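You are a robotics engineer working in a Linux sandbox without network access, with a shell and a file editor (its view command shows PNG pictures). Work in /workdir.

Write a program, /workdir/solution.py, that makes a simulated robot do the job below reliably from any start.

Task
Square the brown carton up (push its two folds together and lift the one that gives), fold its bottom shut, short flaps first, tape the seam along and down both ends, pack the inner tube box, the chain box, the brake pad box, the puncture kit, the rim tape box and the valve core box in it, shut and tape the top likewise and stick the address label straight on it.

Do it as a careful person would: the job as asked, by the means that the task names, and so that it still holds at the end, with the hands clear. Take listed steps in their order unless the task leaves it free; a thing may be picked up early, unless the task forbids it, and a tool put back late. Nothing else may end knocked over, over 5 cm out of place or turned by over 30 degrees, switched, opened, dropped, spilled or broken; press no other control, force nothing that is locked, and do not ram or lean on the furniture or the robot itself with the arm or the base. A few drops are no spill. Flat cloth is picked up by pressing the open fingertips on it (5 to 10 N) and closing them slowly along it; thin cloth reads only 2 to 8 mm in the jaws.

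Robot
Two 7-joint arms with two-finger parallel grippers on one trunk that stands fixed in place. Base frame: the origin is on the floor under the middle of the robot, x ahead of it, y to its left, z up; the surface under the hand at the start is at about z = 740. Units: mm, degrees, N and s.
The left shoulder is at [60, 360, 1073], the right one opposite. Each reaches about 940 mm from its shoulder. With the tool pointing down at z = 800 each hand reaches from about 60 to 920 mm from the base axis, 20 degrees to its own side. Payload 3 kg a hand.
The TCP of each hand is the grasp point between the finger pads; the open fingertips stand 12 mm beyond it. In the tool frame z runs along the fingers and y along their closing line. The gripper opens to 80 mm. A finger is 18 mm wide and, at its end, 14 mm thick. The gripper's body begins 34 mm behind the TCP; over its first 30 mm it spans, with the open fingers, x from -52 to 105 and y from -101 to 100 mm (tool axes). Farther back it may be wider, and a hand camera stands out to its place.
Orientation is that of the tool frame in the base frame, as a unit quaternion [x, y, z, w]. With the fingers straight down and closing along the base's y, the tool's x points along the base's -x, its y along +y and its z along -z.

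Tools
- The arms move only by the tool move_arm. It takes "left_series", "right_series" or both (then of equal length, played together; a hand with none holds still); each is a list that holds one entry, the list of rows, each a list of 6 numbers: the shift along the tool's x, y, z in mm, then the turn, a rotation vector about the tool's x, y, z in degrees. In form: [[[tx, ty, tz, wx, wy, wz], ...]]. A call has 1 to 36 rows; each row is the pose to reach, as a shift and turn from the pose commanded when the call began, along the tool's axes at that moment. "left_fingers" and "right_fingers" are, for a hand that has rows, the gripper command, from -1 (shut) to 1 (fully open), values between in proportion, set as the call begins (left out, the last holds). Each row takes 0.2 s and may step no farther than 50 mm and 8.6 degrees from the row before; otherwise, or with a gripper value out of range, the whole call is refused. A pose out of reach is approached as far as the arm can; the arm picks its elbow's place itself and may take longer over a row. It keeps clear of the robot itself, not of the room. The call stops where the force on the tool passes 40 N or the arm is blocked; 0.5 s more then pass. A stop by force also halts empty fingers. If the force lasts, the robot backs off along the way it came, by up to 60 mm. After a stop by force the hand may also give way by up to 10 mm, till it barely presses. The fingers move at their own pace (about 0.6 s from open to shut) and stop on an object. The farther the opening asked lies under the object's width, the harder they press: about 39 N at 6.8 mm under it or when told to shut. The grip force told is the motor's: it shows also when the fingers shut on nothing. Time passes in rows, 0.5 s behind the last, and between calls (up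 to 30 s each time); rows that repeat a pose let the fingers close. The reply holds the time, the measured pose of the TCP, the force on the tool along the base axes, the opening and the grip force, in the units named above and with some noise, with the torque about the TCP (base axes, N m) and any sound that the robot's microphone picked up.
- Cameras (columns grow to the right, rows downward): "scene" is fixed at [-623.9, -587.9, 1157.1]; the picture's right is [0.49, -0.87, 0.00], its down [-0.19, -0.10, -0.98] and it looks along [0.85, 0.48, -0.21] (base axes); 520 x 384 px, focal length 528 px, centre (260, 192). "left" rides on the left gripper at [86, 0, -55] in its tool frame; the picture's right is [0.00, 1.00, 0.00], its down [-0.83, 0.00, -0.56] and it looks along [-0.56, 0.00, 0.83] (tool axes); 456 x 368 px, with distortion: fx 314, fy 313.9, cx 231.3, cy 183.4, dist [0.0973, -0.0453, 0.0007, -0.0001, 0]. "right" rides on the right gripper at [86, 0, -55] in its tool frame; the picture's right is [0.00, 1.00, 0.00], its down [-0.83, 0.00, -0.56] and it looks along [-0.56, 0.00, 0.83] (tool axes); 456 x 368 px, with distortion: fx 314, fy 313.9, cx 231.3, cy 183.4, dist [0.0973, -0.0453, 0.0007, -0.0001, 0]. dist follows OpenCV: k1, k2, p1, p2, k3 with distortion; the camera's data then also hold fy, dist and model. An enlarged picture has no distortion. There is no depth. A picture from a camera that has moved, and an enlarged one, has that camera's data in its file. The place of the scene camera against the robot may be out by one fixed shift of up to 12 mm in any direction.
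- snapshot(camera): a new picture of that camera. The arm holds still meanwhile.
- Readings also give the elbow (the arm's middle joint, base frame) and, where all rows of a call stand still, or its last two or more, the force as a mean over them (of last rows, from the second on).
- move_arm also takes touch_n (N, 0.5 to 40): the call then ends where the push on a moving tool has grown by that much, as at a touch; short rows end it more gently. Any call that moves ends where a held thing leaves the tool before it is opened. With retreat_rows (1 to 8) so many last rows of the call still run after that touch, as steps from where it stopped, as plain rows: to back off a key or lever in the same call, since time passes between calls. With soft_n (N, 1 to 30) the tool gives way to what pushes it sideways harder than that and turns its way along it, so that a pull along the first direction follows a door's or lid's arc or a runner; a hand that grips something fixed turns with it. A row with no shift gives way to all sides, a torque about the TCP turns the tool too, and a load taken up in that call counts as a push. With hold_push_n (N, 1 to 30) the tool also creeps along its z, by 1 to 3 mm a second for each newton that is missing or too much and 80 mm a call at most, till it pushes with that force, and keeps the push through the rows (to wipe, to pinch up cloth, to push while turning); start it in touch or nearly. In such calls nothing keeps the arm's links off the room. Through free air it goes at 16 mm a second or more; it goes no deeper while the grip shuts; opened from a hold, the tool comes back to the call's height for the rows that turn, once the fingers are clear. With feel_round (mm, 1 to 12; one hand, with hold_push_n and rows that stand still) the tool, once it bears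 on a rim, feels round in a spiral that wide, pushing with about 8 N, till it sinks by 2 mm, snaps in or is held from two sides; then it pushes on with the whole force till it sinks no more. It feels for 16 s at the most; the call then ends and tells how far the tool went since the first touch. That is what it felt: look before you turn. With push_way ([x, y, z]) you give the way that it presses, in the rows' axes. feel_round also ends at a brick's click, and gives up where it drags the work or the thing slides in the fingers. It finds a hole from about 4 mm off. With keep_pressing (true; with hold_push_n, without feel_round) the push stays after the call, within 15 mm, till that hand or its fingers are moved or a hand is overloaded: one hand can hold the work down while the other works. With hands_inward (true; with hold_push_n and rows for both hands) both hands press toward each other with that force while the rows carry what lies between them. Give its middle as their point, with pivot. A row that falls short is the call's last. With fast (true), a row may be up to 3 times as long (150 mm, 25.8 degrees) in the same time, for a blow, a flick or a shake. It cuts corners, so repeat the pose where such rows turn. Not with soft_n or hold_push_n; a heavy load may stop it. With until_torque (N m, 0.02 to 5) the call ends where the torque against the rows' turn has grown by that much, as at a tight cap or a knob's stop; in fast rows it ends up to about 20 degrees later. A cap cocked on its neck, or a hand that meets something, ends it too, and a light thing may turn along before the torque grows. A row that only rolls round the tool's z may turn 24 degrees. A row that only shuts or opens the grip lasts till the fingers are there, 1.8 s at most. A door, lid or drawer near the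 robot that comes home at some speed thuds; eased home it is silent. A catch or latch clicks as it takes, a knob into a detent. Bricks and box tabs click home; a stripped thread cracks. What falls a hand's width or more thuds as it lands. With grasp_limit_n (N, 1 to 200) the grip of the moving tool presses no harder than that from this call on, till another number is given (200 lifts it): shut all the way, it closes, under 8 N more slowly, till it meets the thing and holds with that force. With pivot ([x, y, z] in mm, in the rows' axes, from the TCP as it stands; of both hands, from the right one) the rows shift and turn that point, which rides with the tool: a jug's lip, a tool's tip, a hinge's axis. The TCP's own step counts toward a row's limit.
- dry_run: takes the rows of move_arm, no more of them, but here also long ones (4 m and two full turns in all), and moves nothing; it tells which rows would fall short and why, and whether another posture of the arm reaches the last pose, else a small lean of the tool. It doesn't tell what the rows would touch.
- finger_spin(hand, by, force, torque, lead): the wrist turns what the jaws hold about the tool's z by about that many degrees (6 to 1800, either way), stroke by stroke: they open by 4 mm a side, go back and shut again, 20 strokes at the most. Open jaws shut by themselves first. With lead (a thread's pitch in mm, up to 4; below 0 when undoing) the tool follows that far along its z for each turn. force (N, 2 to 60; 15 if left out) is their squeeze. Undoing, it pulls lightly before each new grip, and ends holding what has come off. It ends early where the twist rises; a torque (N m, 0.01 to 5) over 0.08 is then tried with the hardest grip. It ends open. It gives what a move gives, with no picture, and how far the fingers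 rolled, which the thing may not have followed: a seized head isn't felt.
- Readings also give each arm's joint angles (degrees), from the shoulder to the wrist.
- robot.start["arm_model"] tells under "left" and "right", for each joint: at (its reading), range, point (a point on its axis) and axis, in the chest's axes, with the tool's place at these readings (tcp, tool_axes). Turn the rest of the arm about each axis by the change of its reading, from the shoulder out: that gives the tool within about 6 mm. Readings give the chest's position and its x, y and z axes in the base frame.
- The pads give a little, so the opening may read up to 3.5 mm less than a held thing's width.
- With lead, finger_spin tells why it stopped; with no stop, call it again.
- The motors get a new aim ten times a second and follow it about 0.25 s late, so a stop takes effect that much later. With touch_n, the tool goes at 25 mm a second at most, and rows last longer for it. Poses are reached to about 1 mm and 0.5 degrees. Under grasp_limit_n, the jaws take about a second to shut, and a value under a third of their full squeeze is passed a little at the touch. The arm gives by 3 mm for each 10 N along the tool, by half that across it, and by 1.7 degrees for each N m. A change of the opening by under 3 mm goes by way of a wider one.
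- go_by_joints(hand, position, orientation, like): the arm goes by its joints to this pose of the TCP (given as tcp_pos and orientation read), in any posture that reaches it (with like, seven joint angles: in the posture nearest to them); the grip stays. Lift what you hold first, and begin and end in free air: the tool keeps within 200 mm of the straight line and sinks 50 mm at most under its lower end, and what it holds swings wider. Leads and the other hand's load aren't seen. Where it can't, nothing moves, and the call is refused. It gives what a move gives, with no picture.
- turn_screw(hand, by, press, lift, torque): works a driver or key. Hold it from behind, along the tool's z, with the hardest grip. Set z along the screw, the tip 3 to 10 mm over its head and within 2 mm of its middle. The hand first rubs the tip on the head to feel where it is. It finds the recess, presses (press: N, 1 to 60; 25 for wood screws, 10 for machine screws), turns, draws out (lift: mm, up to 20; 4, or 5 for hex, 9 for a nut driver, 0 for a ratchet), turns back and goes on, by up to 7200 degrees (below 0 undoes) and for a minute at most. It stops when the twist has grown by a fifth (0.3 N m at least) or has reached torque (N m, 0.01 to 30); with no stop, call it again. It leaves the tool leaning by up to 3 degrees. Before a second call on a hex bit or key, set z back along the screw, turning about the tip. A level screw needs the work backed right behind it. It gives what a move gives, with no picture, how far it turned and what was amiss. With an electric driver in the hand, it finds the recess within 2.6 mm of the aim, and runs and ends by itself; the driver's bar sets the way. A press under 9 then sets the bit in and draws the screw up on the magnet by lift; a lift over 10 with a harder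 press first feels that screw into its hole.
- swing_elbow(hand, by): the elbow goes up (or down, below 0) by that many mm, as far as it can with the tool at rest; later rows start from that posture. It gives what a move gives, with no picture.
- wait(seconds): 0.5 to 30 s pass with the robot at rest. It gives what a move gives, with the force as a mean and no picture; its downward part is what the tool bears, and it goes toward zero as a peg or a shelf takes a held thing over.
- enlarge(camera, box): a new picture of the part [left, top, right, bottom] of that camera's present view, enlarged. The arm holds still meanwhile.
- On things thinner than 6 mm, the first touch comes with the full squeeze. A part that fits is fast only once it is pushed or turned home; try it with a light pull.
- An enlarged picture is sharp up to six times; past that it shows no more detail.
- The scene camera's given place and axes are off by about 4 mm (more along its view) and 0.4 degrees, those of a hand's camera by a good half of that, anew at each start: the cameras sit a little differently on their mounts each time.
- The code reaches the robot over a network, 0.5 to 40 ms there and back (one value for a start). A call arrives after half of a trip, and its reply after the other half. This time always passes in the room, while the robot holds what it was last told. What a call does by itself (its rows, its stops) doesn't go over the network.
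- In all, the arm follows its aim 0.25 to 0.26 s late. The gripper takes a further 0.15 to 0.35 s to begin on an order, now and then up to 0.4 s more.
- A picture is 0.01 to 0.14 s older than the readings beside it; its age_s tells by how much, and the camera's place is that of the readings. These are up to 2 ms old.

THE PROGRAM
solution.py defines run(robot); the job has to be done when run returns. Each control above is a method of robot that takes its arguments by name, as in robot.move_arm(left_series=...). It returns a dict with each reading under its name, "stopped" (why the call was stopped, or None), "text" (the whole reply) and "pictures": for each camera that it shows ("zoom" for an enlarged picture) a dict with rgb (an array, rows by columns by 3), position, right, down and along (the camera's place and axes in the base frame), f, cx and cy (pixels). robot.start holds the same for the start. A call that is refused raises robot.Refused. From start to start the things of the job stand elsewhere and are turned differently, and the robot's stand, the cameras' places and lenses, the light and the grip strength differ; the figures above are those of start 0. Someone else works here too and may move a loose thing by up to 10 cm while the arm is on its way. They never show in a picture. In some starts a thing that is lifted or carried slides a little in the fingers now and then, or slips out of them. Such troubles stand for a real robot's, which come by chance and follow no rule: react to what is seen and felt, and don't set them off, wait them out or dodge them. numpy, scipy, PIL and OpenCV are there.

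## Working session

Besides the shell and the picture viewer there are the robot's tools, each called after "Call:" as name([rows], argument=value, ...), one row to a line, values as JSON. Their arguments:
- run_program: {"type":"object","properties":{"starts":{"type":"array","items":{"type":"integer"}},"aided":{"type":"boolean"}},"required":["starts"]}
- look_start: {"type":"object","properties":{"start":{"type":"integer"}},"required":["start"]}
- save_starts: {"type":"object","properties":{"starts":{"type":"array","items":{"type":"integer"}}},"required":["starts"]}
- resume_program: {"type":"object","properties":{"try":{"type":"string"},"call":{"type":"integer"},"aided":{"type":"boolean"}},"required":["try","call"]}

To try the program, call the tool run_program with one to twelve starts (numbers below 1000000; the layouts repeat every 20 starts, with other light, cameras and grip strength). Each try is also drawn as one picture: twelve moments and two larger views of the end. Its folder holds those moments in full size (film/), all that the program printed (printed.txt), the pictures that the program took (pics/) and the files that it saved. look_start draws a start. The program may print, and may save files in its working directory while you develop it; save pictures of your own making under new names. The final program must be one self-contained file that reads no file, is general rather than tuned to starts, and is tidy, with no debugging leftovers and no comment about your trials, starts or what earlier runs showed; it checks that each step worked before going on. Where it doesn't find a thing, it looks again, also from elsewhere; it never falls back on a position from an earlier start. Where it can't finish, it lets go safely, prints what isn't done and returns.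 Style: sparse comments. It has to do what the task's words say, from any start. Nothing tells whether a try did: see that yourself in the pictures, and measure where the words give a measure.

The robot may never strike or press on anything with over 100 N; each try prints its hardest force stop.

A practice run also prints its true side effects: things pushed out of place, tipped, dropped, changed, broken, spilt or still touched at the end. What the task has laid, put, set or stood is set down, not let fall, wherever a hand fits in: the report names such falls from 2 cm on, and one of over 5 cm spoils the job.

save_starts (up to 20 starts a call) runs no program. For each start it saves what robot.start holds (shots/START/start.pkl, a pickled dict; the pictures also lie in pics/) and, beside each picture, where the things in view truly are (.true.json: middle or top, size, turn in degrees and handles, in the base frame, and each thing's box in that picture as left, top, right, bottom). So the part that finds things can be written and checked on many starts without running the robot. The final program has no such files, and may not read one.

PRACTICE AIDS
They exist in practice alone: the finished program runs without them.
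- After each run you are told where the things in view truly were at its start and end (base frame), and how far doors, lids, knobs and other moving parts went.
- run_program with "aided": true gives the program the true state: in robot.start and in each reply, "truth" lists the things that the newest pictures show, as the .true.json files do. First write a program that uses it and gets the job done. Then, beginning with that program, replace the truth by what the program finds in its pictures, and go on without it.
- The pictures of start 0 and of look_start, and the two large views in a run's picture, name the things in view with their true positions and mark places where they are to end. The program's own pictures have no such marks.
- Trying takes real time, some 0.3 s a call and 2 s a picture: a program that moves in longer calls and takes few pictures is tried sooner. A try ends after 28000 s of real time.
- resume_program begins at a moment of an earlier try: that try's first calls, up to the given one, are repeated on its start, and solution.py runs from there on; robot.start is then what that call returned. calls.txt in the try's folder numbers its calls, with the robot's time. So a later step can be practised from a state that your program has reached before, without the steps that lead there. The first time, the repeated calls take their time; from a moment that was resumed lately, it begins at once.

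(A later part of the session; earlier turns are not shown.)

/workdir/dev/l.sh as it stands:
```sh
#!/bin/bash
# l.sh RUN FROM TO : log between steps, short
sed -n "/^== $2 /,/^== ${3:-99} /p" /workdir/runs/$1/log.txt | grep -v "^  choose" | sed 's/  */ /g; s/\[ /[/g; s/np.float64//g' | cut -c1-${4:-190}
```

```bash
cd /workdir; dev/l.sh 076_start67 6 7 200 | grep -v "^ R " | awk 'NR<16 || NR>70' | head -75; ls runs/076_start67/*.png | tr '\n' ' '
```

```text
== 6 tape the bottom (call 70, 143s)
 71 move 146s l [499 269 1135] F[0.1 -0.8 0.4] g80 
 72 move 149s r [523 -322 1048] F[0.2 -0.4 0.5] g50 [25, -15, -15, 140, -26, 52, 25] 
 73 move 152s r [522 -323 882] F[0. -0.5 1.1] g50 
 74 find_gun [689.2 -354.8 -0.2 0. 0. ] err [-2.7 -2.4] -0.2 0.3s
 75 move 153s r [522 -321 881] F[-0.2 0.1 0.1] g50 
 76 find_gun [689.1 -354.9 -0.2 0. 0. ] err [-2.7 -2.6] -0.2 0.3s
 77 move 154s r [513 -321 816] F[-0.2 0.6 0.3] g50 
 78 move 156s r [513 -321 772] F[-0.5 -0.6 -0.3] g50 
 79 move 158s r [513 -321 772] F[-0.2 0. 0. ] g30 
 80 move 159s r [525 -321 771] F[-0.4 0.6 -0.5] g30 
 81 move 161s r [526 -320 774] F[0.4 1.3 6.3] g23 T[-36 5 3] 
 83 move 166s r [526 -322 1072] F[-1.4 0.3 -4.5] g22 T[6 7 2] [0, 17, 4, 96, 2, 114, 4] 
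 84 move 171s r [703 109 1148] F[0.4 0.4 -4.5] g22 T[4 0 5] [14, 50, 15, 56, 72, 84, 76] 
 85 move 173s l [445 82 1033] F[0.2 0.5 0.5] g80 [38, -10, -2, 136, -1, 54, -122] 
 141 move 243s r [295 23 1004] F[-4.7 -2.5 -3.1] g22 T[24 2 88] 
 142 move 244s r [304 26 1010] F[-5.5 -2.2 -3.2] g22 T[19 5 82] 
 142 SOUND ['heard: snap']
 143 move 246s r [282 17 1011] F[-0.8 0.9 -4.3] g22 T[7 -3 23] 
 144 move 249s r [319 32 1170] F[-0.5 -0.2 -3.9] g22 T[5 -1 19] [16, -25, 18, 148, 97, 79, 36] 
 145 move 250s l [493 172 1012] F[1.1 -0.3 -0.2] g50 
 146 move 252s l [498 270 1134] F[-0.1 0. 0.4] g50 
 147 move 257s r [521 -323 1071] F[1. -0.3 -3. ] g22 T[6 21 -4] [-13, -19, 20, 140, -8, 52, 11] 
 148 move 262s l [499 269 1134] F[0.3 -0.7 -0.7] g50 [18, -20, -6, 131, 0, 69, -78] r [522 -320 821] F[0.1 0.1 0.9] g0 [-14, 16, 16, 144, -52, 21, 50] stopped in row 18 (right hand): the held thing le
PRINT tape the bottom: stopped in row 18 (right hand): the held thing left the tool; the commanded pose is now the measured one
 149 move 265s r [518 -316 1059] F[0.2 0. -0.9] g0 [-11, -18, 20, 141, -9, 50, 12] 
 150 move 266s l [499 270 1154] F[0.4 -0.3 0.9] g50 
 151 move 269s l [498 269 1144] F[-0.4 -0.9 0.1] g80 [17, -20, -6, 129, 0, 71, -78] r [499 -61 1146] F[0.5 -0.7 0. ] g80 [11, -6, 21, 114, 4, 71, -59] 
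 152 go_b 271s r [499 -61 1145] F[-0.5 0.6 -0.2] g80 [27, -6, 6, 115, 2, 70, -57] 
 154 find_carton [497.9 103.7 21.4 -0.9 90. 90. 82.7 83.1] err [-0.1 2.0] -0.6 | C[469.0, 177.0, 866.0] y-158.0 t90 bbf=90 bw=90.2 fbf=90.3 lbf=90 lw=89.8 rbf=90 rw=89.8 0.9s
 155 move 275s l [621 185 1100] F[0. 0.4 -0.1] g80 [23, 6, -6, 106, 2, 69, -130] r [375 22 1099] F[-0.4 -0.6 0.4] g80 [34, -12, 16, 127, 3, 62, 15] 
 157 tape_contrast 0.26
 158 move 278s l [497 268 1144] F[-0.4 0.8 -0.1] g80 [17, -21, -5, 130, 0, 70, -78] r [498 -62 1145] F[0.7 0.4 -0.1] g80 [32, -6, 1, 115, 2, 70, -57] 
 160 find_carton [498. 103.7 21. -1.2 90. 90. 81.6 82.2] err [-0.8 2.0] -1.0 | C[469.0, 177.0, 866.0] y-158.0 t90 bbf=90 bw=90.2 fbf=90.3 lbf=90 lw=89.8 rbf=90 rw=89.8 0.8s
 161 move 279s l [498 269 1134] F[0.6 -0.4 -0.3] g80 
 162 move 280s l [498 269 1136] F[-0.1 -0.4 0.9] g80 
 163 move 284s r [522 -318 1045] F[0.3 -0.1 -0.4] g50 [11, -15, -2, 141, -18, 49, 19] 
 164 move 285s r [524 -317 881] F[-0.1 1.1 0.5] g50 
 165 find_gun [679.2 -347.5 13.9 0. 0. ] err [-2.3 -1.5] -0.1 0.3s
 166 move 288s r [506 -357 1048] F[0.1 -0.1 -0.1] g50 
 167 move 289s r [507 -356 881] F[1.1 0.8 -0.1] g50 
 168 find_gun [679.3 -349.1 13.8 0. 0. ] err [-2.1 -2.9] -0.2 0.3s
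 169 move 290s r [498 -360 817] F[-4.8 1.7 6. ] g50 
 170 move 291s l [498 269 1136] F[-0.6 0.5 -0.5] g80 [17, -20, -5, 130, 0, 70, -78] r [499 -360 817] F[-0.6 2.1 2.1] g50 [7, 14, -11, 148, -65, 12, 45] stopped in row 2 (right hand): the force on the 
PRINT put the tape gun back: the fingers do not get round the tape gun
 171 move 295s r [498 -357 1063] F[-0.3 1.2 -0.7] g50 [10, -24, -6, 148, -23, 48, 4] 
 172 move 295s l [498 270 1157] F[-0.3 -0.5 -0.7] g80 
 173 move 299s l [498 268 1144] F[-0.1 -0.2 0.4] g80 [17, -20, -5, 129, 0, 71, -78] r [496 -61 1142] F[-0.3 -0.4 0. ] g80 [35, -6, -1, 115, 1, 70, -56] 
 175 find_carton [498.3 103.6 21.3 -0.9 90. 90. 83.2 82.3] err [-0.6 2.2] -0.7 | C[469.0, 177.0, 866.0] y-158.0 t90 bbf=90 bw=90.2 fbf=90.3 lbf=90 lw=89.8 rbf=90 rw=89.8 0.6s
 176 move 300s l [498 269 1136] F[0.1 -0.3 0.4] g80 
 177 move 301s l [499 268 1136] F[-0.2 0.2 0.3] g80 
 178 move 305s r [510 -359 1049] F[-0.9 0. 0.4] g50 [12, -20, -8, 147, -24, 45, 5] 
 179 move 306s r [510 -358 883] F[-0.1 0.1 0.9] g50 
 180 find_gun [679.4 -348.8 13.7 0. 0. ] err [-2. -2.4] -0.3 0.2s
 181 move 307s r [508 -357 881] F[-0.4 0.8 -0.5] g50 
 182 find_gun [679.6 -349.1 13.7 0. 0. ] err [-1.8 -2.7] -0.3 0.3s
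 183 move 308s r [498 -358 816] F[0.5 0.6 0.2] g50 
 184 move 311s l [498 268 1136] F[-0.4 -0.1 -0.5] g80 [17, -20, -5, 130, 0, 70, -78] r [499 -357 784] F[-0.1 0.6 1.3] g50 [11, 20, -15, 145, -69, 8, 51] stopped in row 5 (right hand): the force on the
PRINT put the tape gun back: the fingers do not get round the tape gun
 185 move 314s r [492 -353 1060] F[-0.4 -0.1 -0.2] g50 [11, -24, -6, 148, -23, 48, 5] 
 186 move 315s l [497 270 1156] F[-0.8 0.1 0.5] g80 
 187 move 318s l [500 268 1144] F[-0.2 -0.6 -0.7] g80 [17, -20, -5, 129, 0, 71, -78] r [500 -62 1143] F[0.3 0.3 0.2] g80 [35, -6, -2, 115, 1, 70, -57] 
 189 find_carton [498.1 103.7 21.3 -1. 90. 90. 82.3 82.9] err [-0.4 2.1] -0.7 | C[469.0, 177.0, 866.0] y-158.0 t90 bbf=90 bw=90.2 fbf=90.3 lbf=90 lw=89.8 rbf=90 rw=89.8 0.9s
 190 move 320s l [498 268 1136] F[-0.3 -0.2 0.4] g80 
 191 move 324s r [507 -358 1049] F[0.9 0.7 0. ] g50 [12, -21, -8, 147, -24, 46, 6] 
 192 move 325s r [506 -357 882] F[-0.4 0.7 0. ] g50 
 193 find_gun [679.5 -348.9 13.8 0. 0. ] err [-1.9 -2.6] -0.2 0.3s
 194 move 326s r [509 -356 881] F[0.8 -0.4 -0.4] g50 
 195 find_gun [679.3 -349.2 13.7 0. 0. ] err [-2.1 -2.8] -0.3 0.2s
 196 move 328s l [498 268 1136] F[0.1 0.1 0.2] g80 [17, -20, -5, 131, 0, 69, -78] r [500 -359 817] F[-1.9 0.4 2.8] g50 [9, 14, -12, 149, -61, 12, 42] stopped in row 2 (right hand): the force on the to
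PRINT put the tape gun back: stopped in row 2 (right hand): the force on the tool passed its limit at 40 N (the readings are from after the stop); the commanded pose is now the measured one
 197 move 331s r [496 -354 1061] F[-0.5 0. 0.8] g50 [12, -24, -7, 148, -24, 48, 5] 
 198 move 332s l [498 270 1156] F[-0.4 0.3 -0.1] g80 
 199 move 335s l [498 269 1145] F[0.1 0.5 -0.7] g80 [17, -21, -5, 130, 0, 70, -78] r [499 -60 1144] F[-0.3 -0.5 0.8] g80 [36, -6, -2, 114, 1, 71, -56] 
 201 find_carton [498.2 103.5 21.4 -1.1 90. 90. 81.6 81.8] err [-0.4 2.4] -0.6 | C[469.0, 177.0, 866.0] y-158.0 t90 bbf=90 bw=90.2 fbf=90.3 lbf=90 lw=89.8 rbf=90 rw=89.8 0.9s
runs/076_start67/end_left.png runs/076_start67/end_right.png runs/076_start67/end_scene.png runs/076_start67/film.png runs/076_start67/v010_flat.png runs/076_start67/v013_flat.png runs/076_start67/v017_hover.png runs/076_start67/v029_tube.png runs/076_start67/v044_carton.png runs/076_start67/v051_carton.png runs/076_start67/v062_carton.png runs/076_start67/v070_carton.png runs/076_start67/v074_gun.png runs/076_start67/v076_gun.png runs/076_start67/v154_carton.png runs/076_start67/v157_ends.png runs/076_start67/v160_carton.png runs/076_start67/v165_gun.png runs/076_start67/v168_gun.png runs/076_start67/v175_carton.png runs/076_start67/v180_gun.png runs/076_start67/v182_gun.png runs/076_start67/v189_carton.png runs/076_start67/v193_gun.png runs/076_start67/v195_gun.png runs/076_start67/v201_carton.png runs/076_start67/v213_carton.png runs/076_start67/v226_carton.png runs/076_start67/v237_carton.png runs/076_start67/v241_box.png runs/076_start67/v243_box.png runs/076_start67/v254_box.png runs/076_start67/v256_box.png runs/076_start67/v268_box.png runs/076_start67/v270_box.png runs/076_start67/v281_box.png runs/076_start67/v283_box.png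 runs/076_start67/v294_box.png runs/076_start67/v296_box.png runs/076_start67/v307_box.png runs/076_start67/v309_box.png runs/076_start67/v321_carton.png runs/076_start67/v328_carton.png runs/076_start67/v340_carton.png runs/076_start67/v351_carton.png runs/076_start67/v355_gun.png runs/076_start67/v357_gun.png runs/076_start67/v364_carton.png runs/076_start67/v375_carton.png runs/076_start67/v379_gun.png runs/076_start67/v381_gun.png runs/076_start67/v388_carton.png runs/076_start67/v399_carton.png runs/076_start67/v403_gun.png runs/076_start67/v405_gun.png runs/076_start67/v412_carton.png runs/076_start67/v416_gun.png runs/076_start67/v418_gun.png runs/076_start67/v425_carton.png runs/076_start67/v429_gun.png runs/076_start67/v431_gun.png runs/076_start67/v438_carton.png 
```

```bash
cd /workdir; for f in runs/0[5-7]*/log.txt; do grep -B2 "left the tool" $f | grep -B2 "(left hand)" | grep -v PRINT | sed 's/  */ /g; s/\[ /[/g' | awk -v f=${f:5:11} '/left the tool/{match($0,/stopped[^(]*/); print f, prev, "->", $1, $3, $5,$6,$7, substr($0,RSTART,RLENGTH)} {prev=$3" "$5" "$6" "$7}'; done; dev/l.sh 076_start82 12 17 170
```

```text
059_start6/ 430s [433 353 769] -> 261 432s [435 304 959] stopped in row 7 
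061_start0/ 665s [541 452 762] -> 453 667s [531 403 961] stopped in row 9 
061_start3/ 418s [486 367 782] -> 263 420s [485 292 967] stopped in row 7 
067_start24 572s [377 397 782] -> 350 574s [370 344 960] stopped in row 7 
067_start26 483s [431 354 769] -> 308 485s [439 304 958] stopped in row 7 
067_start33 468s [512 330 764] -> 282 470s [508 319 967] stopped in row 7 
076_start63 512s [466 496 769] -> 282 514s [466 465 964] stopped in row 8 
076_start69 628s [414 212 781] -> 353 630s [476 51 959] stopped in row 11 
076_start69 687s [605 346 767] -> 385 689s [594 277 960] stopped in row 8 
076_start82 511s [620 51 769] -> 281 513s [581 45 960] stopped in row 9 
076_start84 489s [408 529 768] -> 269 493s [389 102 955] stopped in row 17 
== 12 pack the brake pad box (call 272, 497s)
 273 move 502s l [611 50 959] F[-0.1 -0.4 -0.1] g52 [12, 22, 20, 107, -12, 52, -94] 
 274 move 503s l [608 48 813] F[0.3 0.8 0.1] g52 
 275 find_box brake pad box [603.3 30.8 48.5 78. 36. 30. ] err [3.3 -0.2] -0.5 0.2s
 276 move 504s l [620 51 816] F[0.4 0.4 -0.1] g52 
 277 find_box brake pad box [603.4 31. 48.5 78. 36. 30. ] err [3.4 0. ] -0.5 0.2s
 278 move 506s l [620 50 815] F[0.4 0. -0.6] g54 
 279 move 508s l [620 50 769] F[-0.8 0.3 -0.2] g54 
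 280 move 511s l [620 51 769] F[-0.7 -0.6 -0.1] g36 
 281 move 513s l [581 45 960] F[0.5 0.4 -0.3] g0 [17, 19, 16, 110, -11, 54, -70] r [432 -399 1080] F[-0.5 0.8 -0.1] g80 [6, -32, -11, 148, -6, 63, -1] stopped in row 9 (l
PRINT pack the brake pad box: stopped in row 9 (left hand): the held thing left the tool; the commanded pose is now the measured one
 282 move 514s r [433 -400 1100] F[-0.5 0. -0.1] g80 
 283 move 514s l [581 45 985] F[-0.6 0.4 -0.4] g0 
 284 move 518s l [384 143 1106] F[-0.4 0.5 0.6] g80 [17, -31, 14, 143, 10, 66, -64] r [382 -183 1105] F[0.4 -0.3 0. ] g80 [37, -35, -8, 147, -3, 67, -58] 
 286 find_carton [383.6 -22.1 88.5 -1.2 -69.7 -64.9 -64.3 -57.2] err [1.1 -0.3] 0.5 | C[460.0, -23.0, 793.0] y-92.0 t90 btf=-64.2 ftf=-60.1 ltf=-64.1 lw=88.4 rtf=-65.5 rw
 287 move 523s r [433 -403 1081] F[-1. -1.1 0.5] g80 [5, -32, -11, 148, -6, 64, -1] 
 288 move 526s l [596 67 955] F[-1.2 -0.6 0.9] g52 
 289 move 526s l [596 66 918] F[0.1 -0.6 1.3] g52 
 290 find_box brake pad box None 0.4s
 291 move 528s l [596 60 1073] F[-0.4 0.6 -0.6] g80 
 292 find_box brake pad box [641.3 82.3 135.8 36. 30. 78. ] err [4.3 0.3] 88.8 0.3s
 293 move 532s l [638 88 965] F[0.1 -0.2 0. ] g52 [21, 23, 4, 103, -3, 56, -17] 
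 294 find_box brake pad box [635.8 85.2 136.5 36. 30. 78. ] err [-1.2 3.2] 89.5 0.4s
 295 move 534s l [631 88 968] F[-0.4 0.5 -1. ] g52 
 296 find_box brake pad box [635.6 85.2 136.3 36. 30. 78. ] err [-1.4 3.2] 89.3 0.4s
 297 move 536s l [632 88 865] F[-0.1 -0.3 0.6] g48 
 298 move 539s l [633 89 820] F[-0.5 -0.3 -0.3] g48 
 299 move 541s l [633 89 820] F[0.3 0.5 0.3] g29 
 300 move 543s l [415 16 971] F[0. 0.6 -0.5] g29 
 301 move 544s l [415 15 879] F[-0.9 -0.2 0.2] g30 
 302 move 548s l [415 15 828] F[0.2 0. 1. ] g30 [41, 23, 5, 124, -12, 52, 54] r [433 -402 1081] F[0.3 0. -0.8] g80 [5, -32, -11, 148, -6, 63, -1] stopped in row 14 (left 
 303 move 549s l [415 15 828] F[-0.3 -0.1 0.1] g38 
 304 move 551s l [417 16 935] F[-0.1 0.2 -0.3] g38 
== 13 pack the inner tube box (call 304, 551s)
 305 move 554s l [415 409 967] F[0.1 0.3 0. ] g66 [21, -20, -27, 153, -16, 57, -57] 
 306 move 555s l [414 414 829] F[-0.9 -0.3 0.8] g66 
 307 find_box inner tube box [420.2 415.1 117.3 115. 50. 42. ] err [0.2 3.1] 0.3 0.1s
 308 move 556s l [424 415 826] F[0.1 -0.4 -0.3] g66 
 309 find_box inner tube box [420.4 415. 117.4 115. 50. 42. ] err [0.4 3. ] 0.4 0.2s
 310 move 558s l [424 414 827] F[0.3 0.7 0.4] g74 
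 311 move 560s l [421 414 781] F[0.4 0.4 -0.9] g68 
 312 move 562s l [421 414 781] F[0.4 -0.7 -0.6] g51 
 313 move 567s l [388 -18 959] F[0. 0.6 -1.8] g51 [41, 4, 6, 131, 7, 52, 41] 
 314 move 568s l [389 -19 838] F[-0.1 -0.3 -1.4] g51 
 315 move 571s l [387 -17 810] F[1. -0.1 -0.7] g51 [44, 22, 4, 133, 8, 32, 39] r [433 -402 1081] F[0. 0. 0.7] g80 [5, -32, -11, 148, -6, 63, -1] stopped in row 9 (left ha
 316 move 572s l [387 -17 810] F[-0.1 0.5 0.4] g58 
 317 move 574s l [386 -21 918] F[0.5 -0.3 -0.5] g58 
== 14 pack the chain box (call 317, 574s)
 318 move 578s l [312 418 974] F[0.7 0. 0.6] g71 [1, -37, -14, 166, -10, 67, 80] 
 319 move 580s l [314 416 814] F[0.7 -0.4 0.1] g71 
 320 find_box chain box [311.3 412. 83.8 95. 55. 28. ] err [-2.7 -3. ] -0.2 0.1s
 321 move 581s l [314 414 812] F[0. 0.4 0.5] g71 
 322 find_box chain box [311. 411.8 83.8 95. 55. 28. ] err [-3. -3.2] -0.2 0.2s
 323 move 583s l [314 413 812] F[-0.3 0.3 0.4] g73 
 324 move 586s l [316 416 767] F[-0.2 0.4 -0.5] g73 
 325 move 588s l [316 416 768] F[-0.8 -0.5 0.1] g58 
 326 move 592s l [384 -18 958] F[-0.6 1. -3.7] g58 [44, 2, 5, 134, 4, 47, 45] 
 327 move 593s l [386 -20 866] F[-0.2 0.4 -2.4] g58 
 328 move 595s l [385 -21 837] F[0. -0.4 -3. ] g58 [46, 17, 3, 135, 4, 30, 44] r [433 -402 1081] F[0.5 0.3 0.4] g80 [5, -32, -11, 148, -6, 63, -1] stopped in row 9 (left 
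 329 move 597s l [385 -21 837] F[-0.1 -0.8 0.2] g63 
 330 move 598s l [385 -19 946] F[0.9 -0.5 -0.5] g63 
== 15 look at the carton (call 330, 598s)
 331 move 601s l [386 142 1104] F[-1. -0.3 0.5] g80 [47, -30, -12, 143, -5, 65, -52] r [384 -188 1106] F[-0.3 -0.1 0.6] g80 [36, -35, -8, 147, -4, 67, -59] 
 333 find_carton [382.6 -28.2 90.5 -1.2 -64.9 -69.1 -60.7 -56.6] err [-2.4 -1.3] 0.5 | C[458.0, -30.0, 792.0] y-90.0 t90 btf=-63 bw=91.6 ftf=-59.2 ltf=-63.6 lw=88.4 rtf=-
== 16 fold the short top flaps (call 333, 601s)
 334 move 606s l [379 225 973] F[-0.3 -0.2 -0.2] g80 [28, -30, -10, 166, 14, 40, 9] r [384 -278 970] F[0.5 -0.4 0. ] g80 [17, -31, -9, 166, 16, 44, -2] 
 335 move 607s l [377 222 1004] F[0.9 -0.4 0.1] g80 
 336 go_b 609s l [381 222 1000] F[0.2 -0.3 -0.6] g80 [-7, -36, 26, 161, 38, 53, -8] 
 337 move 610s r [384 -278 1001] F[0.4 -0.1 -0.6] g80 
 338 go_b 612s r [385 -279 1001] F[0.6 0.5 -0.3] g80 [-30, -42, 38, 161, 45, 63, -24] 
 339 move 614s l [379 226 838] F[-1.2 0.4 0.3] g80 r [388 -278 839] F[-0.9 -0.4 0.6] g80 
 340 move 621s l [385 87 832] F[1.3 -2.6 4.2] g80 [-1, 12, 43, 155, 44, 7, -3] r [390 -145 825] F[2.6 3.9 3.6] g80 [-27, 13, 60, 160, 34, 5, -4] stopped in row 34 (left h
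PRINT fold the short top flaps: stopped in row 34 (left hand): the force on the tool passed its limit at 48 N (the readings are from after the stop); the commanded pose i
 341 move 623s r [387 -150 986] F[0.4 0.6 -1.1] g80 
 342 move 625s l [385 94 984] F[-0.3 -0.1 0.3] g80 
 343 move 629s l [381 136 1107] F[-1. 0. -0.3] g80 [10, -32, 22, 143, 14, 68, -68] r [382 -193 1107] F[-0.9 0.4 0.3] g80 [-11, -42, 32, 146, 24, 72, -84] 
 344 go_b 630s l [383 137 1106] F[-0.3 0.2 0.8] g80 [34, -30, 0, 143, 2, 66, -57] 
 345 go_b 632s r [383 -193 1106] F[0.3 -0.1 0.6] g80 [26, -35, 0, 147, 2, 67, -64] 
 347 find_carton [382.5 -24.2 88.6 -2.7 53.8 54.1 -61.2 -54.8] err [1.1 -0.3] -1.4 | C[459.0, -25.0, 792.0] y-90.0 t90 btf=-63 ftf=-59.2 ltf=48.5 lw=88.4 rtf=54.9 rw=88.4
 348 move 637s l [388 162 972] F[-0.3 -0.2 -0.1] g80 [23, -23, 6, 160, 26, 38, 7] r [377 -212 972] F[0.5 0.4 0.1] g80 [14, -29, 7, 165, 27, 41, 2] 
 349 move 639s l [388 163 887] F[0.1 0.8 0.6] g80 r [377 -210 888] F[-0.2 0.1 -0.4] g80 
 350 move 643s l [386 92 835] F[-2.5 -0.3 3.6] g80 [29, 8, 14, 153, 56, 14, -14] r [380 -142 825] F[-2.3 2.2 2.5] g80 [26, 7, 14, 157, 62, 12, -21] stopped in row 18 (lef
PRINT fold the short top flaps: stopped in row 18 (left hand): the force on the tool passed its limit at 42 N (the readings are from after the stop); the commanded pose i
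 351 move 645s r [381 -146 984] F[0. 0.1 -0.1] g80 
 352 move 647s l [386 97 986] F[-0.1 0.1 -0.5] g80 
 353 move 651s l [383 142 1105] F[1.1 -0.2 0.3] g80 [33, -30, 0, 144, 2, 66, -58] r [382 -189 1106] F[0.1 -0.7 0.3] g80 [29, -35, -1, 147, 1, 67, -63] 
 355 find_carton [383.4 -23.9 88.9 -2.4 53.7 54.1 -61.7 -55. ] err [0.4 -1.1] -1.1 | C[459.0, -25.0, 792.0] y-90.0 t90 btf=-63 ftf=-59.2 ltf=51.1 lw=88.4 rtf=58.1 rw=88.4
 356 move 655s l [387 160 970] F[0.4 -0.1 0.5] g80 [22, -22, 6, 160, 26, 38, 7] r [380 -212 971] F[0.4 0.2 0.3] g80 [16, -28, 5, 165, 26, 40, 3] 
 357 move 656s l [388 160 887] F[0.3 0.6 -0.4] g80 r [381 -210 888] F[0.2 0.6 0.8] g80 
 358 move 661s l [387 91 833] F[-4.6 -19.4 32.1] g80 [29, 9, 14, 153, 56, 12, -13] r [382 -144 824] F[-0.8 20. 16.1] g80 [28, 7, 10, 157, 61, 12, -20] 
PRINT fold the short top flaps: the left hand fell short of a pose
 359 move 664s r [384 -151 983] F[-0.4 0.1 -0.3] g80 
 360 move 666s l [386 101 976] F[0.2 0.1 -0.6] g80 
 361 move 670s l [383 140 1106] F[0.2 0.6 0.3] g80 [38, -30, -4, 143, 0, 66, -55] r [380 -190 1105] F[-0.6 0.5 0.9] g80 [33, -36, -5, 148, -1, 66, -61] 
 363 find_carton [385.5 -11.3 90.2 -1.6 49.8 54. -62.9 -54.7] err [-0.9 -3.3] -0.8 | C[459.0, -12.0, 792.0] y-89.0 t90 btf=-63 ftf=-59.2 ltf=52.8 lw=88.4 rtf=60.8 rw=88.4
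 364 move 675s l [387 175 972] F[0.3 0.3 -0.4] g80 [26, -24, 1, 162, 23, 38, 10] r [387 -199 971] F[0.3 -0.6 0.2] g80 [21, -26, 2, 162, 23, 40, 4] 
 365 move 676s l [385 174 1003] F[-0.1 0. 0.1] g80 
 366 go_b 676s l [385 174 1000] F[-0.2 0.4 0.9] g80 [24, -28, 1, 160, 21, 43, 12] 
 367 move 678s l [384 178 890] F[0.2 0.8 0.1] g80 r [388 -200 887] F[-0.1 0.7 0.7] g80 
 368 move 682s l [386 106 834] F[1.8 1.5 4.2] g80 [35, 7, 7, 154, 60, 14, -18] r [389 -130 826] F[-1.4 2.2 1.8] g80 [32, 8, 8, 155, 58, 13, -18] stopped in row 18 (left h
PRINT fold the short top flaps: stopped in row 18 (left hand): the force on the tool passed its limit at 41 N (the readings are from after the stop); the commanded pose i
 369 move 684s r [388 -135 986] F[0.4 0.5 -0.8] g79 
 370 move 686s l [387 110 983] F[0. 0. 0.6] g80 
 371 move 690s l [385 153 1108] F[-0.4 0.1 -0.1] g80 [37, -31, -4, 144, -1, 66, -57] r [386 -176 1107] F[-0.1 -0.8 -0.3] g79 [34, -33, -5, 146, -2, 67, -59] 
 373 find_carton [382.1 -11.6 89.5 -2.2 48.7 54.3 -60.9 -55.6] err [0.3 0.1] -1.5 | C[459.0, -12.0, 792.0] y-89.0 t90 btf=-63 ftf=-59.2 ltf=53 lw=88.4 rtf=61.9 rw=88.4 0.
 374 move 694s l [384 177 970] F[-0.8 -1.1 -0.1] g80 [25, -24, 2, 162, 24, 38, 8] r [380 -198 968] F[-0.1 -1.2 0. ] g79 [22, -27, 1, 164, 23, 39, 6] 
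 375 move 696s l [384 178 884] F[0. 0.8 -0.4] g80 r [379 -197 884] F[-0.4 -0.2 0.7] g79 
 376 move 700s l [385 106 834] F[0.7 -2.3 2.5] g80 [34, 7, 8, 154, 60, 14, -18] r [380 -129 824] F[-1.5 0.6 2.2] g80 [34, 8, 6, 156, 63, 12, -21] stopped in row 17 (left 
PRINT fold the short top flaps: stopped in row 17 (left hand): the force on the tool passed its limit at 45 N (the readings are from after the stop); the commanded pose i
 377 move 702s r [377 -135 984] F[0. -0.2 -0.2] g80 
 378 move 704s l [384 111 984] F[0.1 0. -0.7] g80 
 379 move 708s l [383 153 1104] F[-0.9 0.3 0.1] g80 [36, -31, -3, 145, 0, 66, -58] r [384 -176 1106] F[0.5 -0.6 0.1] g80 [35, -34, -6, 146, -2, 67, -59] 
 381 find_carton [383.8 -11.1 89.2 -2.4 48.8 54.4 -61.6 -55. ] err [0.1 -1.5] -1.8 | C[459.0, -12.0, 792.0] y-89.0 t90 btf=-63 ftf=-59.2 ltf=53 lw=88.4 rtf=62.6 rw=88.4 0
FAILED Failed('stopped in row 17 (left hand): the force on the tool passed its limit at 45 N (the readings are from after the stop); the commanded pose is now the measure
 left [382.9 153. 1103.9] aim [382.1 153.4 1106.2] [36. -31. -3. 145. 0. 66. -58.]
 right [384.2 -176.5 1106.3] aim [382.1 -176.6 1106.2] [35. -34. -6. 146. -2. 67. -59.]
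end C[459.0, -12.0, 792.0] y-89.0 t90 btf=-63 bw=91.6 ftf=-59.2 ltf=53 lw=88.4 rtf=62.6 rw=88.4
```

```bash
cd /workdir; ls runs/076_start82/v*.png | tr '\n' ' '; python3 -c "
import cv2,numpy as np,glob
a=cv2.imread(sorted(glob.glob('runs/076_start82/v28*_carton.png'))[-1]); b=cv2.imread('runs/076_start82/v333_carton.png'); c=cv2.imread(sorted(glob.glob('runs/076_start84/v27*_carton.png'))[-1])
cv2.imwrite('tmp/m.png',cv2.resize(np.vstack([a,b,c]),None,fx=1.3,fy=1.3))"
```

```text
runs/076_start82/v010_flat.png runs/076_start82/v013_flat.png runs/076_start82/v017_hover.png runs/076_start82/v028_tube.png runs/076_start82/v031_tube.png runs/076_start82/v034_tube.png runs/076_start82/v039_tube.png runs/076_start82/v042_tube.png runs/076_start82/v045_tube.png runs/076_start82/v048_tube.png runs/076_start82/v051_flat.png runs/076_start82/v055_hover.png runs/076_start82/v067_tube.png runs/076_start82/v083_carton.png runs/076_start82/v090_carton.png runs/076_start82/v100_carton.png runs/076_start82/v108_carton.png runs/076_start82/v112_gun.png runs/076_start82/v114_gun.png runs/076_start82/v192_ends.png runs/076_start82/v195_carton.png runs/076_start82/v207_carton.png runs/076_start82/v221_carton.png runs/076_start82/v232_carton.png runs/076_start82/v236_box.png runs/076_start82/v238_box.png runs/076_start82/v249_box.png runs/076_start82/v251_box.png runs/076_start82/v262_box.png runs/076_start82/v264_box.png runs/076_start82/v275_box.png runs/076_start82/v277_box.png runs/076_start82/v286_carton.png runs/076_start82/v290_box.png runs/076_start82/v292_box.png runs/076_start82/v294_box.png runs/076_start82/v296_box.png runs/076_start82/v307_box.png runs/076_start82/v309_box.png runs/076_start82/v320_box.png runs/076_start82/v322_box.png runs/076_start82/v333_carton.png runs/076_start82/v347_carton.png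 runs/076_start82/v355_carton.png runs/076_start82/v363_carton.png runs/076_start82/v373_carton.png runs/076_start82/v381_carton.png 
```

View /workdir/tmp/m.png

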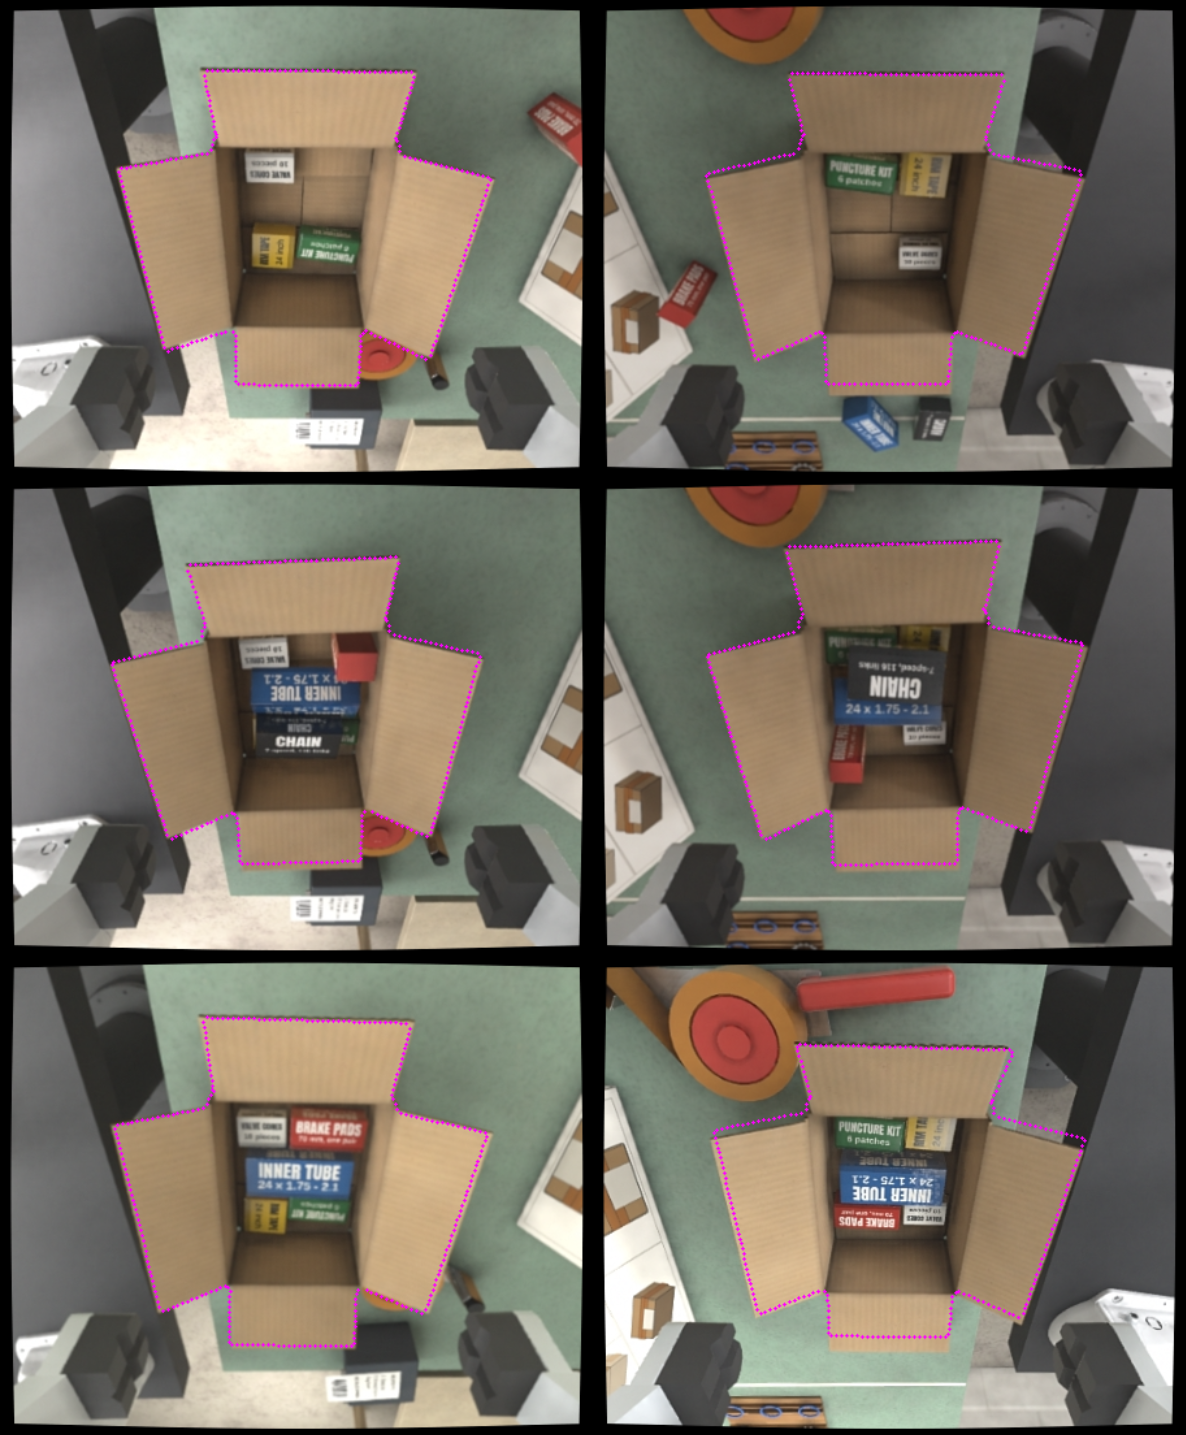

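```bash
cd /workdir; dev/l.sh 076_start84 14 16 150 | sed -n '9,60p'; echo; dev/l.sh 076_start82 1 2 170 | head -24; echo; dev/l.sh 076_start69 1 2 170 | grep -v None | sed -n '13,70p'
```

```text
 268 move 489s l [408 529 768] F[0.2 0.6 -0.3] g56 
 269 move 493s l [389 102 955] F[-0.1 -2.7 0. ] g0 [53, -10, -16, 148, 0, 46, 44] r [428 -404 1079] F[0. -2.9 -1.7] g80 [-3, -32, -3, 149, -2, 63, -5]
PRINT pack the chain box: stopped in row 17 (left hand): the held thing left the tool; the commanded pose is now the measured one
 270 move 494s r [429 -402 1100] F[0.4 0.8 -0.2] g80 
 271 move 495s l [388 106 984] F[0.6 -0.3 1.1] g0 
 272 move 500s l [390 210 1108] F[-0.1 1.4 0.1] g80 [60, -42, -31, 146, -20, 71, -48] r [386 -120 1107] F[-0.7 0.1 0.2] g80 [30, -27, 5, 141, 4, 66, -
 273 go_b 501s l [386 210 1106] F[0.2 0.6 -0.4] g80 [24, -36, 0, 148, 2, 67, -66] 
 275 find_carton [384.6 45.4 87.6 -1. -77.1 -57.3 -59.9 -60.5] err [6.0 1.5] -0.4 | C[463.0, 48.0, 792.0] y-92.0 t90 btf=-59.4 bw=91.2 ftf=-62.1 ltf=-
 276 move 505s r [430 -400 1079] F[0.1 0. -0.2] g80 [-3, -32, -3, 149, -2, 63, -5] 
 277 move 507s l [388 103 959] F[-0.1 -1.1 -1.3] g71 
 278 move 508s l [387 103 920] F[-0.3 0.2 0.2] g71 
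 279 find_box chain box None 0.4s
 280 move 510s l [386 100 1068] F[0.1 0.7 0.5] g80 
 281 find_box chain box None 0.4s
 282 move 514s l [385 329 1138] F[0.4 -1.1 0. ] g80 [2, -28, 2, 134, 2, 94, 3] r [383 -300 1140] F[-0.1 -0.8 0. ] g80 [2, -28, 6, 134, 5, 94, 6] 
 285 move 517s l [549 330 1120] F[0.2 -0.6 0. ] g80 r [548 -300 1120] F[0.8 1.1 -0.3] g80 
 288 move 519s l [546 18 1121] F[0.3 0.5 0. ] g80 [18, 12, 18, 95, 2, 81, 35] 
 290 move 521s l [383 23 1141] F[-0.5 0. 0.1] g80 
 291 find_box chain box [351.4 329.9 7. 95. 55. 28. ] err [0.4 -3.1] -0.0 1.8s
 292 move 526s l [352 332 970] F[0.2 0.5 0.6] g71 [4, -37, -6, 169, 15, 52, -5] 
 293 move 527s l [353 332 1000] F[0.2 -0.6 -0.4] g71 
 294 go_b 529s l [352 333 1001] F[0.3 0.2 0.3] g71 [-37, -48, 34, 164, 42, 71, -26] 
 295 move 530s l [350 335 918] F[0.6 -0.7 0. ] g71 
 296 find_box chain box [351.1 332.1 6.6 95. 55. 28. ] err [0.1 -0.9] -0.4 0.4s
 297 move 532s l [353 334 813] F[0.2 0.4 0.1] g72 
 298 move 535s l [352 334 768] F[0.5 -0.9 -0.1] g73 
 299 move 537s l [352 334 767] F[-0.1 -0.8 -0.4] g58 
 300 move 540s l [389 51 958] F[0.1 0.6 -2.2] g57 [-42, -39, 82, 139, 48, 62, 5] 
 301 move 541s l [389 48 865] F[1.2 0. -2.7] g57 
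 302 move 544s l [388 49 820] F[0. 0.1 -3.3] g57 [-64, -41, 113, 139, 64, 47, -3] r [547 -300 1121] F[-0.6 0.4 0.8] g80 [1, -6, 6, 116, 2, 79, 6] stop
 303 move 546s l [387 49 820] F[0.3 -0.4 -0.5] g63 
 304 move 547s l [387 48 931] F[-0.3 -0.4 0.1] g63 
== 15 look at the carton (call 304, 547s)
 305 move 550s l [384 213 1104] F[0.2 0.1 0.4] g80 [-14, -43, 31, 147, 24, 73, -87] r [385 -119 1107] F[0.1 -0.5 0.6] g80 [24, -28, 11, 141, 7, 65, -6
 306 go_b 552s l [384 211 1106] F[0.2 -0.4 -0.2] g80 [24, -36, 0, 148, 2, 68, -67] 
 308 find_carton [384.6 45.4 87.5 -1.1 -76.8 -57.6 -59.6 -60.5] err [6.1 1.5] -0.5 | C[463.0, 48.0, 792.0] y-92.0 t90 btf=-59.3 bw=91.2 ftf=-62.1 ltf=
== 16 fold the short top flaps (call 308, 552s)

== 1 square the carton (call 10, 9s)
 11 move 20s l [415 192 1038] F[1. 0.2 -0.7] g80 [24, -25, 1, 150, 2, 55, -67] r [417 -137 1034] F[-0.8 -0.1 0.2] g80 [31, -20, 1, 146, 2, 53, -60] 
 13 find_flat [424.3 104.1 -0. ] err [1.3 4.1] -0.0 0.3s
 plan [399.3 4.1 -0. ] cost 8.3 1.0s
 14 move 27s l [400 211 883] F[-0.5 0.3 0. ] g40 [23, -8, 1, 162, 1, 26, -67] r [399 -107 891] F[0.2 -0.4 -0.4] g80 [27, -3, 10, 155, 20, 24, 20] 
 15 move 28s l [399 212 815] F[-0.4 0.1 0.7] g40 r [398 -109 830] F[-0.1 0.5 0.4] g80 
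 hover [1.6 -2.3 0.1] share 0.66
 18 move 30s l [401 230 763] F[0.8 -0.7 0.4] g40 r [397 -126 778] F[0.1 -0.3 -0.1] g80 
 19 move 31s l [401 231 757] F[1.1 -0.2 -0.1] g40 r [397 -127 769] F[-0.6 -0.3 -0.2] g80 
 20 move 34s l [400 222 756] F[-0.2 16.7 2.5] g40 r [398 -118 768] F[0.4 -16.5 -0.4] g80 
 21 move 42s l [383 120 879] F[0.2 0.4 0.8] g40 [32, -4, 6, 159, 45, 19, -94] r [382 -115 918] F[-0.4 0.3 0.5] g80 [22, -10, 7, 159, 84, 39, -44] 
 21 SOUND ['heard: thud']
 22 move 44s l [376 75 893] F[0.2 0.1 0.1] g40 [34, -2, 3, 155, 94, 34, -139] r [373 -85 936] F[1.2 0.3 -0.5] g80 [24, -10, 7, 158, 91, 43, -47] 
 23 move 48s l [374 130 776] F[0.6 0.2 0.1] g40 [31, 18, -5, 152, 107, 43, -166] r [374 -63 919] F[-0.3 0.5 -0.1] g80 [23, -7, 21, 155, 38, 24, 10] 
 24 move 51s l [376 142 767] F[0.2 -0.3 0.8] g40 r [374 -91 925] F[-0.3 0.2 1.3] g80 
 25 move 52s l [377 143 868] F[0.8 -0.7 0.3] g40 r [373 -150 967] F[1. 0. -0.6] g80 
 26 move 55s l [398 168 1115] F[0.1 0. -0.2] g80 [12, -32, 14, 142, 10, 68, -69] r [400 -159 1115] F[0.1 -0.2 0.5] g80 [27, -30, 3, 142, 3, 67, -62] 
 28 find_tube None 0.6s
 29 move 58s l [482 180 1153] F[0.6 0.7 -0.2] g80 r [319 -173 1152] F[0.3 -0.7 0.3] g80 
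 31 find_tube None 0.6s
 32 move 61s l [330 188 1152] F[0.5 -0.5 0.8] g80 r [465 -177 1156] F[-0.3 -0.1 0.6] g80 
 34 find_tube None 0.7s
PRINT square the carton: the squared carton is not to be seen
 35 move 62s r [466 -177 1176] F[0.1 0. 0.6] g80 

 plan [557. -47.7 1.5] cost 0.7 1.2s
 24 move 40s l [517 162 882] F[-0.3 0.3 0.2] g40 [10, 10, 13, 138, -4, 32, -63] r [525 -158 891] F[-0.6 -0.1 0.2] g80 [31, 9, -8, 138, 20, 31, 5] 
 25 move 41s l [518 162 815] F[-0.4 -0.1 0. ] g40 r [525 -157 829] F[-0.3 0.4 0.7] g80 
 hover [0.8 -2.6 0.2] share 0.65
 28 move 43s l [516 181 764] F[0.1 -0.3 -0.3] g40 r [526 -177 778] F[-0.8 -0.6 -0.1] g80 
 29 move 44s l [516 181 756] F[-0.6 -0.9 0.2] g40 r [525 -177 769] F[-0.1 0.4 0.3] g80 
 30 move 46s l [517 172 756] F[-1.7 13.1 4. ] g40 r [526 -168 769] F[0.1 -12.9 -0.1] g80 
 31 move 54s l [536 74 878] F[0.5 0.9 -0.5] g40 [2, 18, 27, 132, 16, 25, -75] r [541 -165 918] F[0.8 0.3 0. ] g80 [13, 10, -1, 135, 66, 49, -41] 
 31 SOUND ['heard: thud']
 32 move 57s l [546 27 893] F[-0.7 0.2 0.6] g40 [-20, 29, 52, 128, 54, 20, -115] r [548 -135 934] F[0.2 0.7 0. ] g80 [13, 11, 0, 132, 72, 53, -43] 
 33 move 61s l [545 79 777] F[0.6 -1.2 4.1] g40 [-23, 47, 48, 126, 57, 13, -133] r [548 -113 919] F[0. 0.2 -0.9] g80 [27, 11, -2, 131, 30, 34, -1] 
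 34 move 63s l [545 90 770] F[-0.4 -2.3 10.1] g40 r [549 -140 925] F[-0.7 -0.1 0.1] g80 
 35 move 65s l [542 92 865] F[-0.3 -0.4 0.4] g40 r [551 -198 967] F[-0.6 -0.4 0.5] g80 
 36 move 69s l [558 117 1116] F[-0.3 0.4 0.7] g80 [-14, -2, 39, 114, 3, 67, -66] r [556 -213 1114] F[0. -0.4 0.4] g80 [23, -7, -7, 120, 1, 66, -74] 
 37 go_b 71s l [556 117 1114] F[-0.5 0.4 0.2] g80 [7, -1, 18, 114, 2, 67, -66] 
 40 move 74s l [639 130 1155] F[-1.1 1.1 0.4] g80 r [476 -222 1156] F[-0.4 0.1 -0.1] g80 
 43 move 78s l [491 136 1154] F[1.4 -0.5 -0.5] g80 r [622 -232 1153] F[0.3 -0.1 -0.8] g80 
PRINT square the carton: the squared carton is not to be seen
 46 move 79s r [622 -233 1174] F[-0.6 -1. 0. ] g80 
 47 move 80s l [491 136 1175] F[-0.6 0.4 0.5] g80 
 48 move 82s l [557 116 1115] F[0.3 -0.2 0.2] g80 r [556 -212 1115] F[0.2 -0.9 -0.4] g80 
 51 move 84s l [640 130 1154] F[-0.8 -0.9 0.3] g80 r [477 -224 1154] F[0. 0.2 -0.5] g80 
 54 move 87s l [490 133 1154] F[-0.1 -1.1 -1.5] g80 r [624 -230 1154] F[0.9 0.5 0.9] g80 
 57 move 90s l [557 118 1115] F[0. -0.3 1.1] g80 r [558 -213 1115] F[0.5 0. -0.2] g80 
 60 move 92s l [529 143 1035] F[-0.1 0.3 0.3] g80 r [530 -189 1035] F[0.4 0.3 0.4] g80 
 63 move 94s l [613 153 1078] F[0.3 -0.1 -0.4] g80 r [449 -197 1077] F[-0.6 -0.1 -0.2] g80 
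 66 move 97s l [465 157 1076] F[-0.2 -0.7 0. ] g80 r [598 -208 1077] F[0.5 -0.2 -0.2] g80 
 68 find_flat [556.6 22. 0.6] err [4.6 -3. ] 0.6 0.3s
 69 move 101s l [559 57 942] F[-0.2 -0.1 -0.5] g80 r [558 -163 939] F[-0.2 -0.3 1. ] g80 
 70 move 102s l [557 58 796] F[-0.1 0.1 -1.2] g80 [14, 32, 16, 121, -9, 26, -55] r [563 -160 803] F[0.7 0.3 2.6] g80 [27, 26, -5, 130, 17, 23, -84] stopped in row 4 (righ
PRINT square the carton: stopped in row 4 (right hand): the force on the tool passed its limit at 40 N (the readings are from after the stop); the commanded pose is now t
 71 move 104s r [563 -162 968] F[1. 0. -1.2] g80 
 72 move 107s l [558 60 970] F[-0.3 -0.2 -1.1] g80 
 73 move 108s l [556 110 1036] F[0.8 1.1 0. ] g80 r [556 -219 1037] F[0. 0.4 -0.7] g80 
 74 go_b 109s l [557 112 1036] F[-0.5 0. 0.7] g80 [18, 3, 8, 120, 2, 56, -65] 
 77 move 111s l [639 122 1075] F[0.4 0.4 0.5] g80 r [476 -230 1077] F[-0.1 0.1 0.6] g80 
 79 find_flat [553.4 -122.7 -178.4] err [1.4 -151.7] -179.4 0.3s
 80 move 136s l [549 63 944] F[0.3 0.4 -0.6] g80 r [554 -158 940] F[-0.1 0.3 0.3] g80 
 81 move 138s l [551 65 788] F[0.4 -0.6 0.5] g80 r [554 -157 786] F[0. 0.2 -0.5] g80 
 82 move 140s l [551 65 765] F[-2.9 2.8 7. ] g80 r [554 -159 764] F[-3.3 -0.5 11.4] g80 
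 83 move 141s l [551 65 765] F[-0.6 3.4 5.6] g80 r [554 -159 764] F[-1.4 -1.5 10. ] g80 
 84 move 142s l [551 65 764] F[-0.8 2.9 4.3] g80 r [555 -159 764] F[-0.7 -1.7 7.6] g80 
 85 move 144s l [555 62 763] F[0.8 2.4 4.4] g80 r [514 -157 765] F[2.4 -1.1 8.8] g79 
 86 move 145s l [552 63 791] F[-0.1 -0.2 -0.8] g80 r [511 -158 792] F[0.2 -0.2 0.5] g80 
 87 move 148s l [532 117 1036] F[-0.5 0.2 0. ] g80 r [532 -212 1035] F[-0.8 -0.2 0.2] g80 
 89 find_flat [548.1 33.1 -10.1] err [1.1 0.1] -0.1 0.3s
 plan [530.6 -65.3 -1.1] cost 0.6 1.2s
 90 move 154s l [542 142 942] F[1. -0.6 -1.2] g40 [13, 7, 11, 130, -2, 43, -74] r [488 -170 951] F[0. -0.9 -0.2] g80 [26, -5, -4, 145, 12, 35, 23] 
 91 move 157s l [543 144 814] F[-0.1 -0.4 0.1] g40 r [487 -169 830] F[0.5 -0.7 -0.1] g80 
 hover [2.5 -1.8 2. ] share 0.57
 94 move 159s l [546 163 763] F[0.1 -0.1 0.1] g40 r [483 -188 777] F[-0.1 0.1 0.4] g80 
 95 move 160s l [546 163 755] F[-0.2 0.7 -0.3] g40 r [483 -189 769] F[0.2 -0.2 0.5] g80 
 96 move 162s l [545 155 755] F[2. 13.6 3.3] g40 r [486 -180 769] F[-0.9 -12.9 1.3] g80 
 97 move 170s l [518 59 875] F[1.2 1.5 -0.5] g40 [11, 17, 21, 132, 17, 26, -79] r [501 -183 915] F[0.3 -1.8 -0.8] g80 [13, 3, 0, 144, 71, 44, -41] 
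 98 move 173s l [508 6 892] F[-0.6 1.2 -0.6] g40 [-10, 23, 46, 131, 67, 23, -122] r [505 -153 935] F[0.2 -1.3 -0.9] g80 [13, 4, 0, 141, 75, 51, -45] 
 99 move 177s l [509 60 775] F[0. -0.5 -0.3] g40 [-13, 40, 41, 128, 74, 18, -145] r [505 -132 918] F[0.5 -0.2 -0.7] g80 [22, 4, 3, 141, 30, 31, 1] 
 100 move 179s l [508 72 766] F[-0.4 0. 0.1] g40 r [505 -158 924] F[0.1 0.3 0.2] g80 
 101 move 180s l [506 74 866] F[-0.2 -0.3 -0.1] g40 r [503 -216 966] F[0.9 0.2 -0.2] g80 
```

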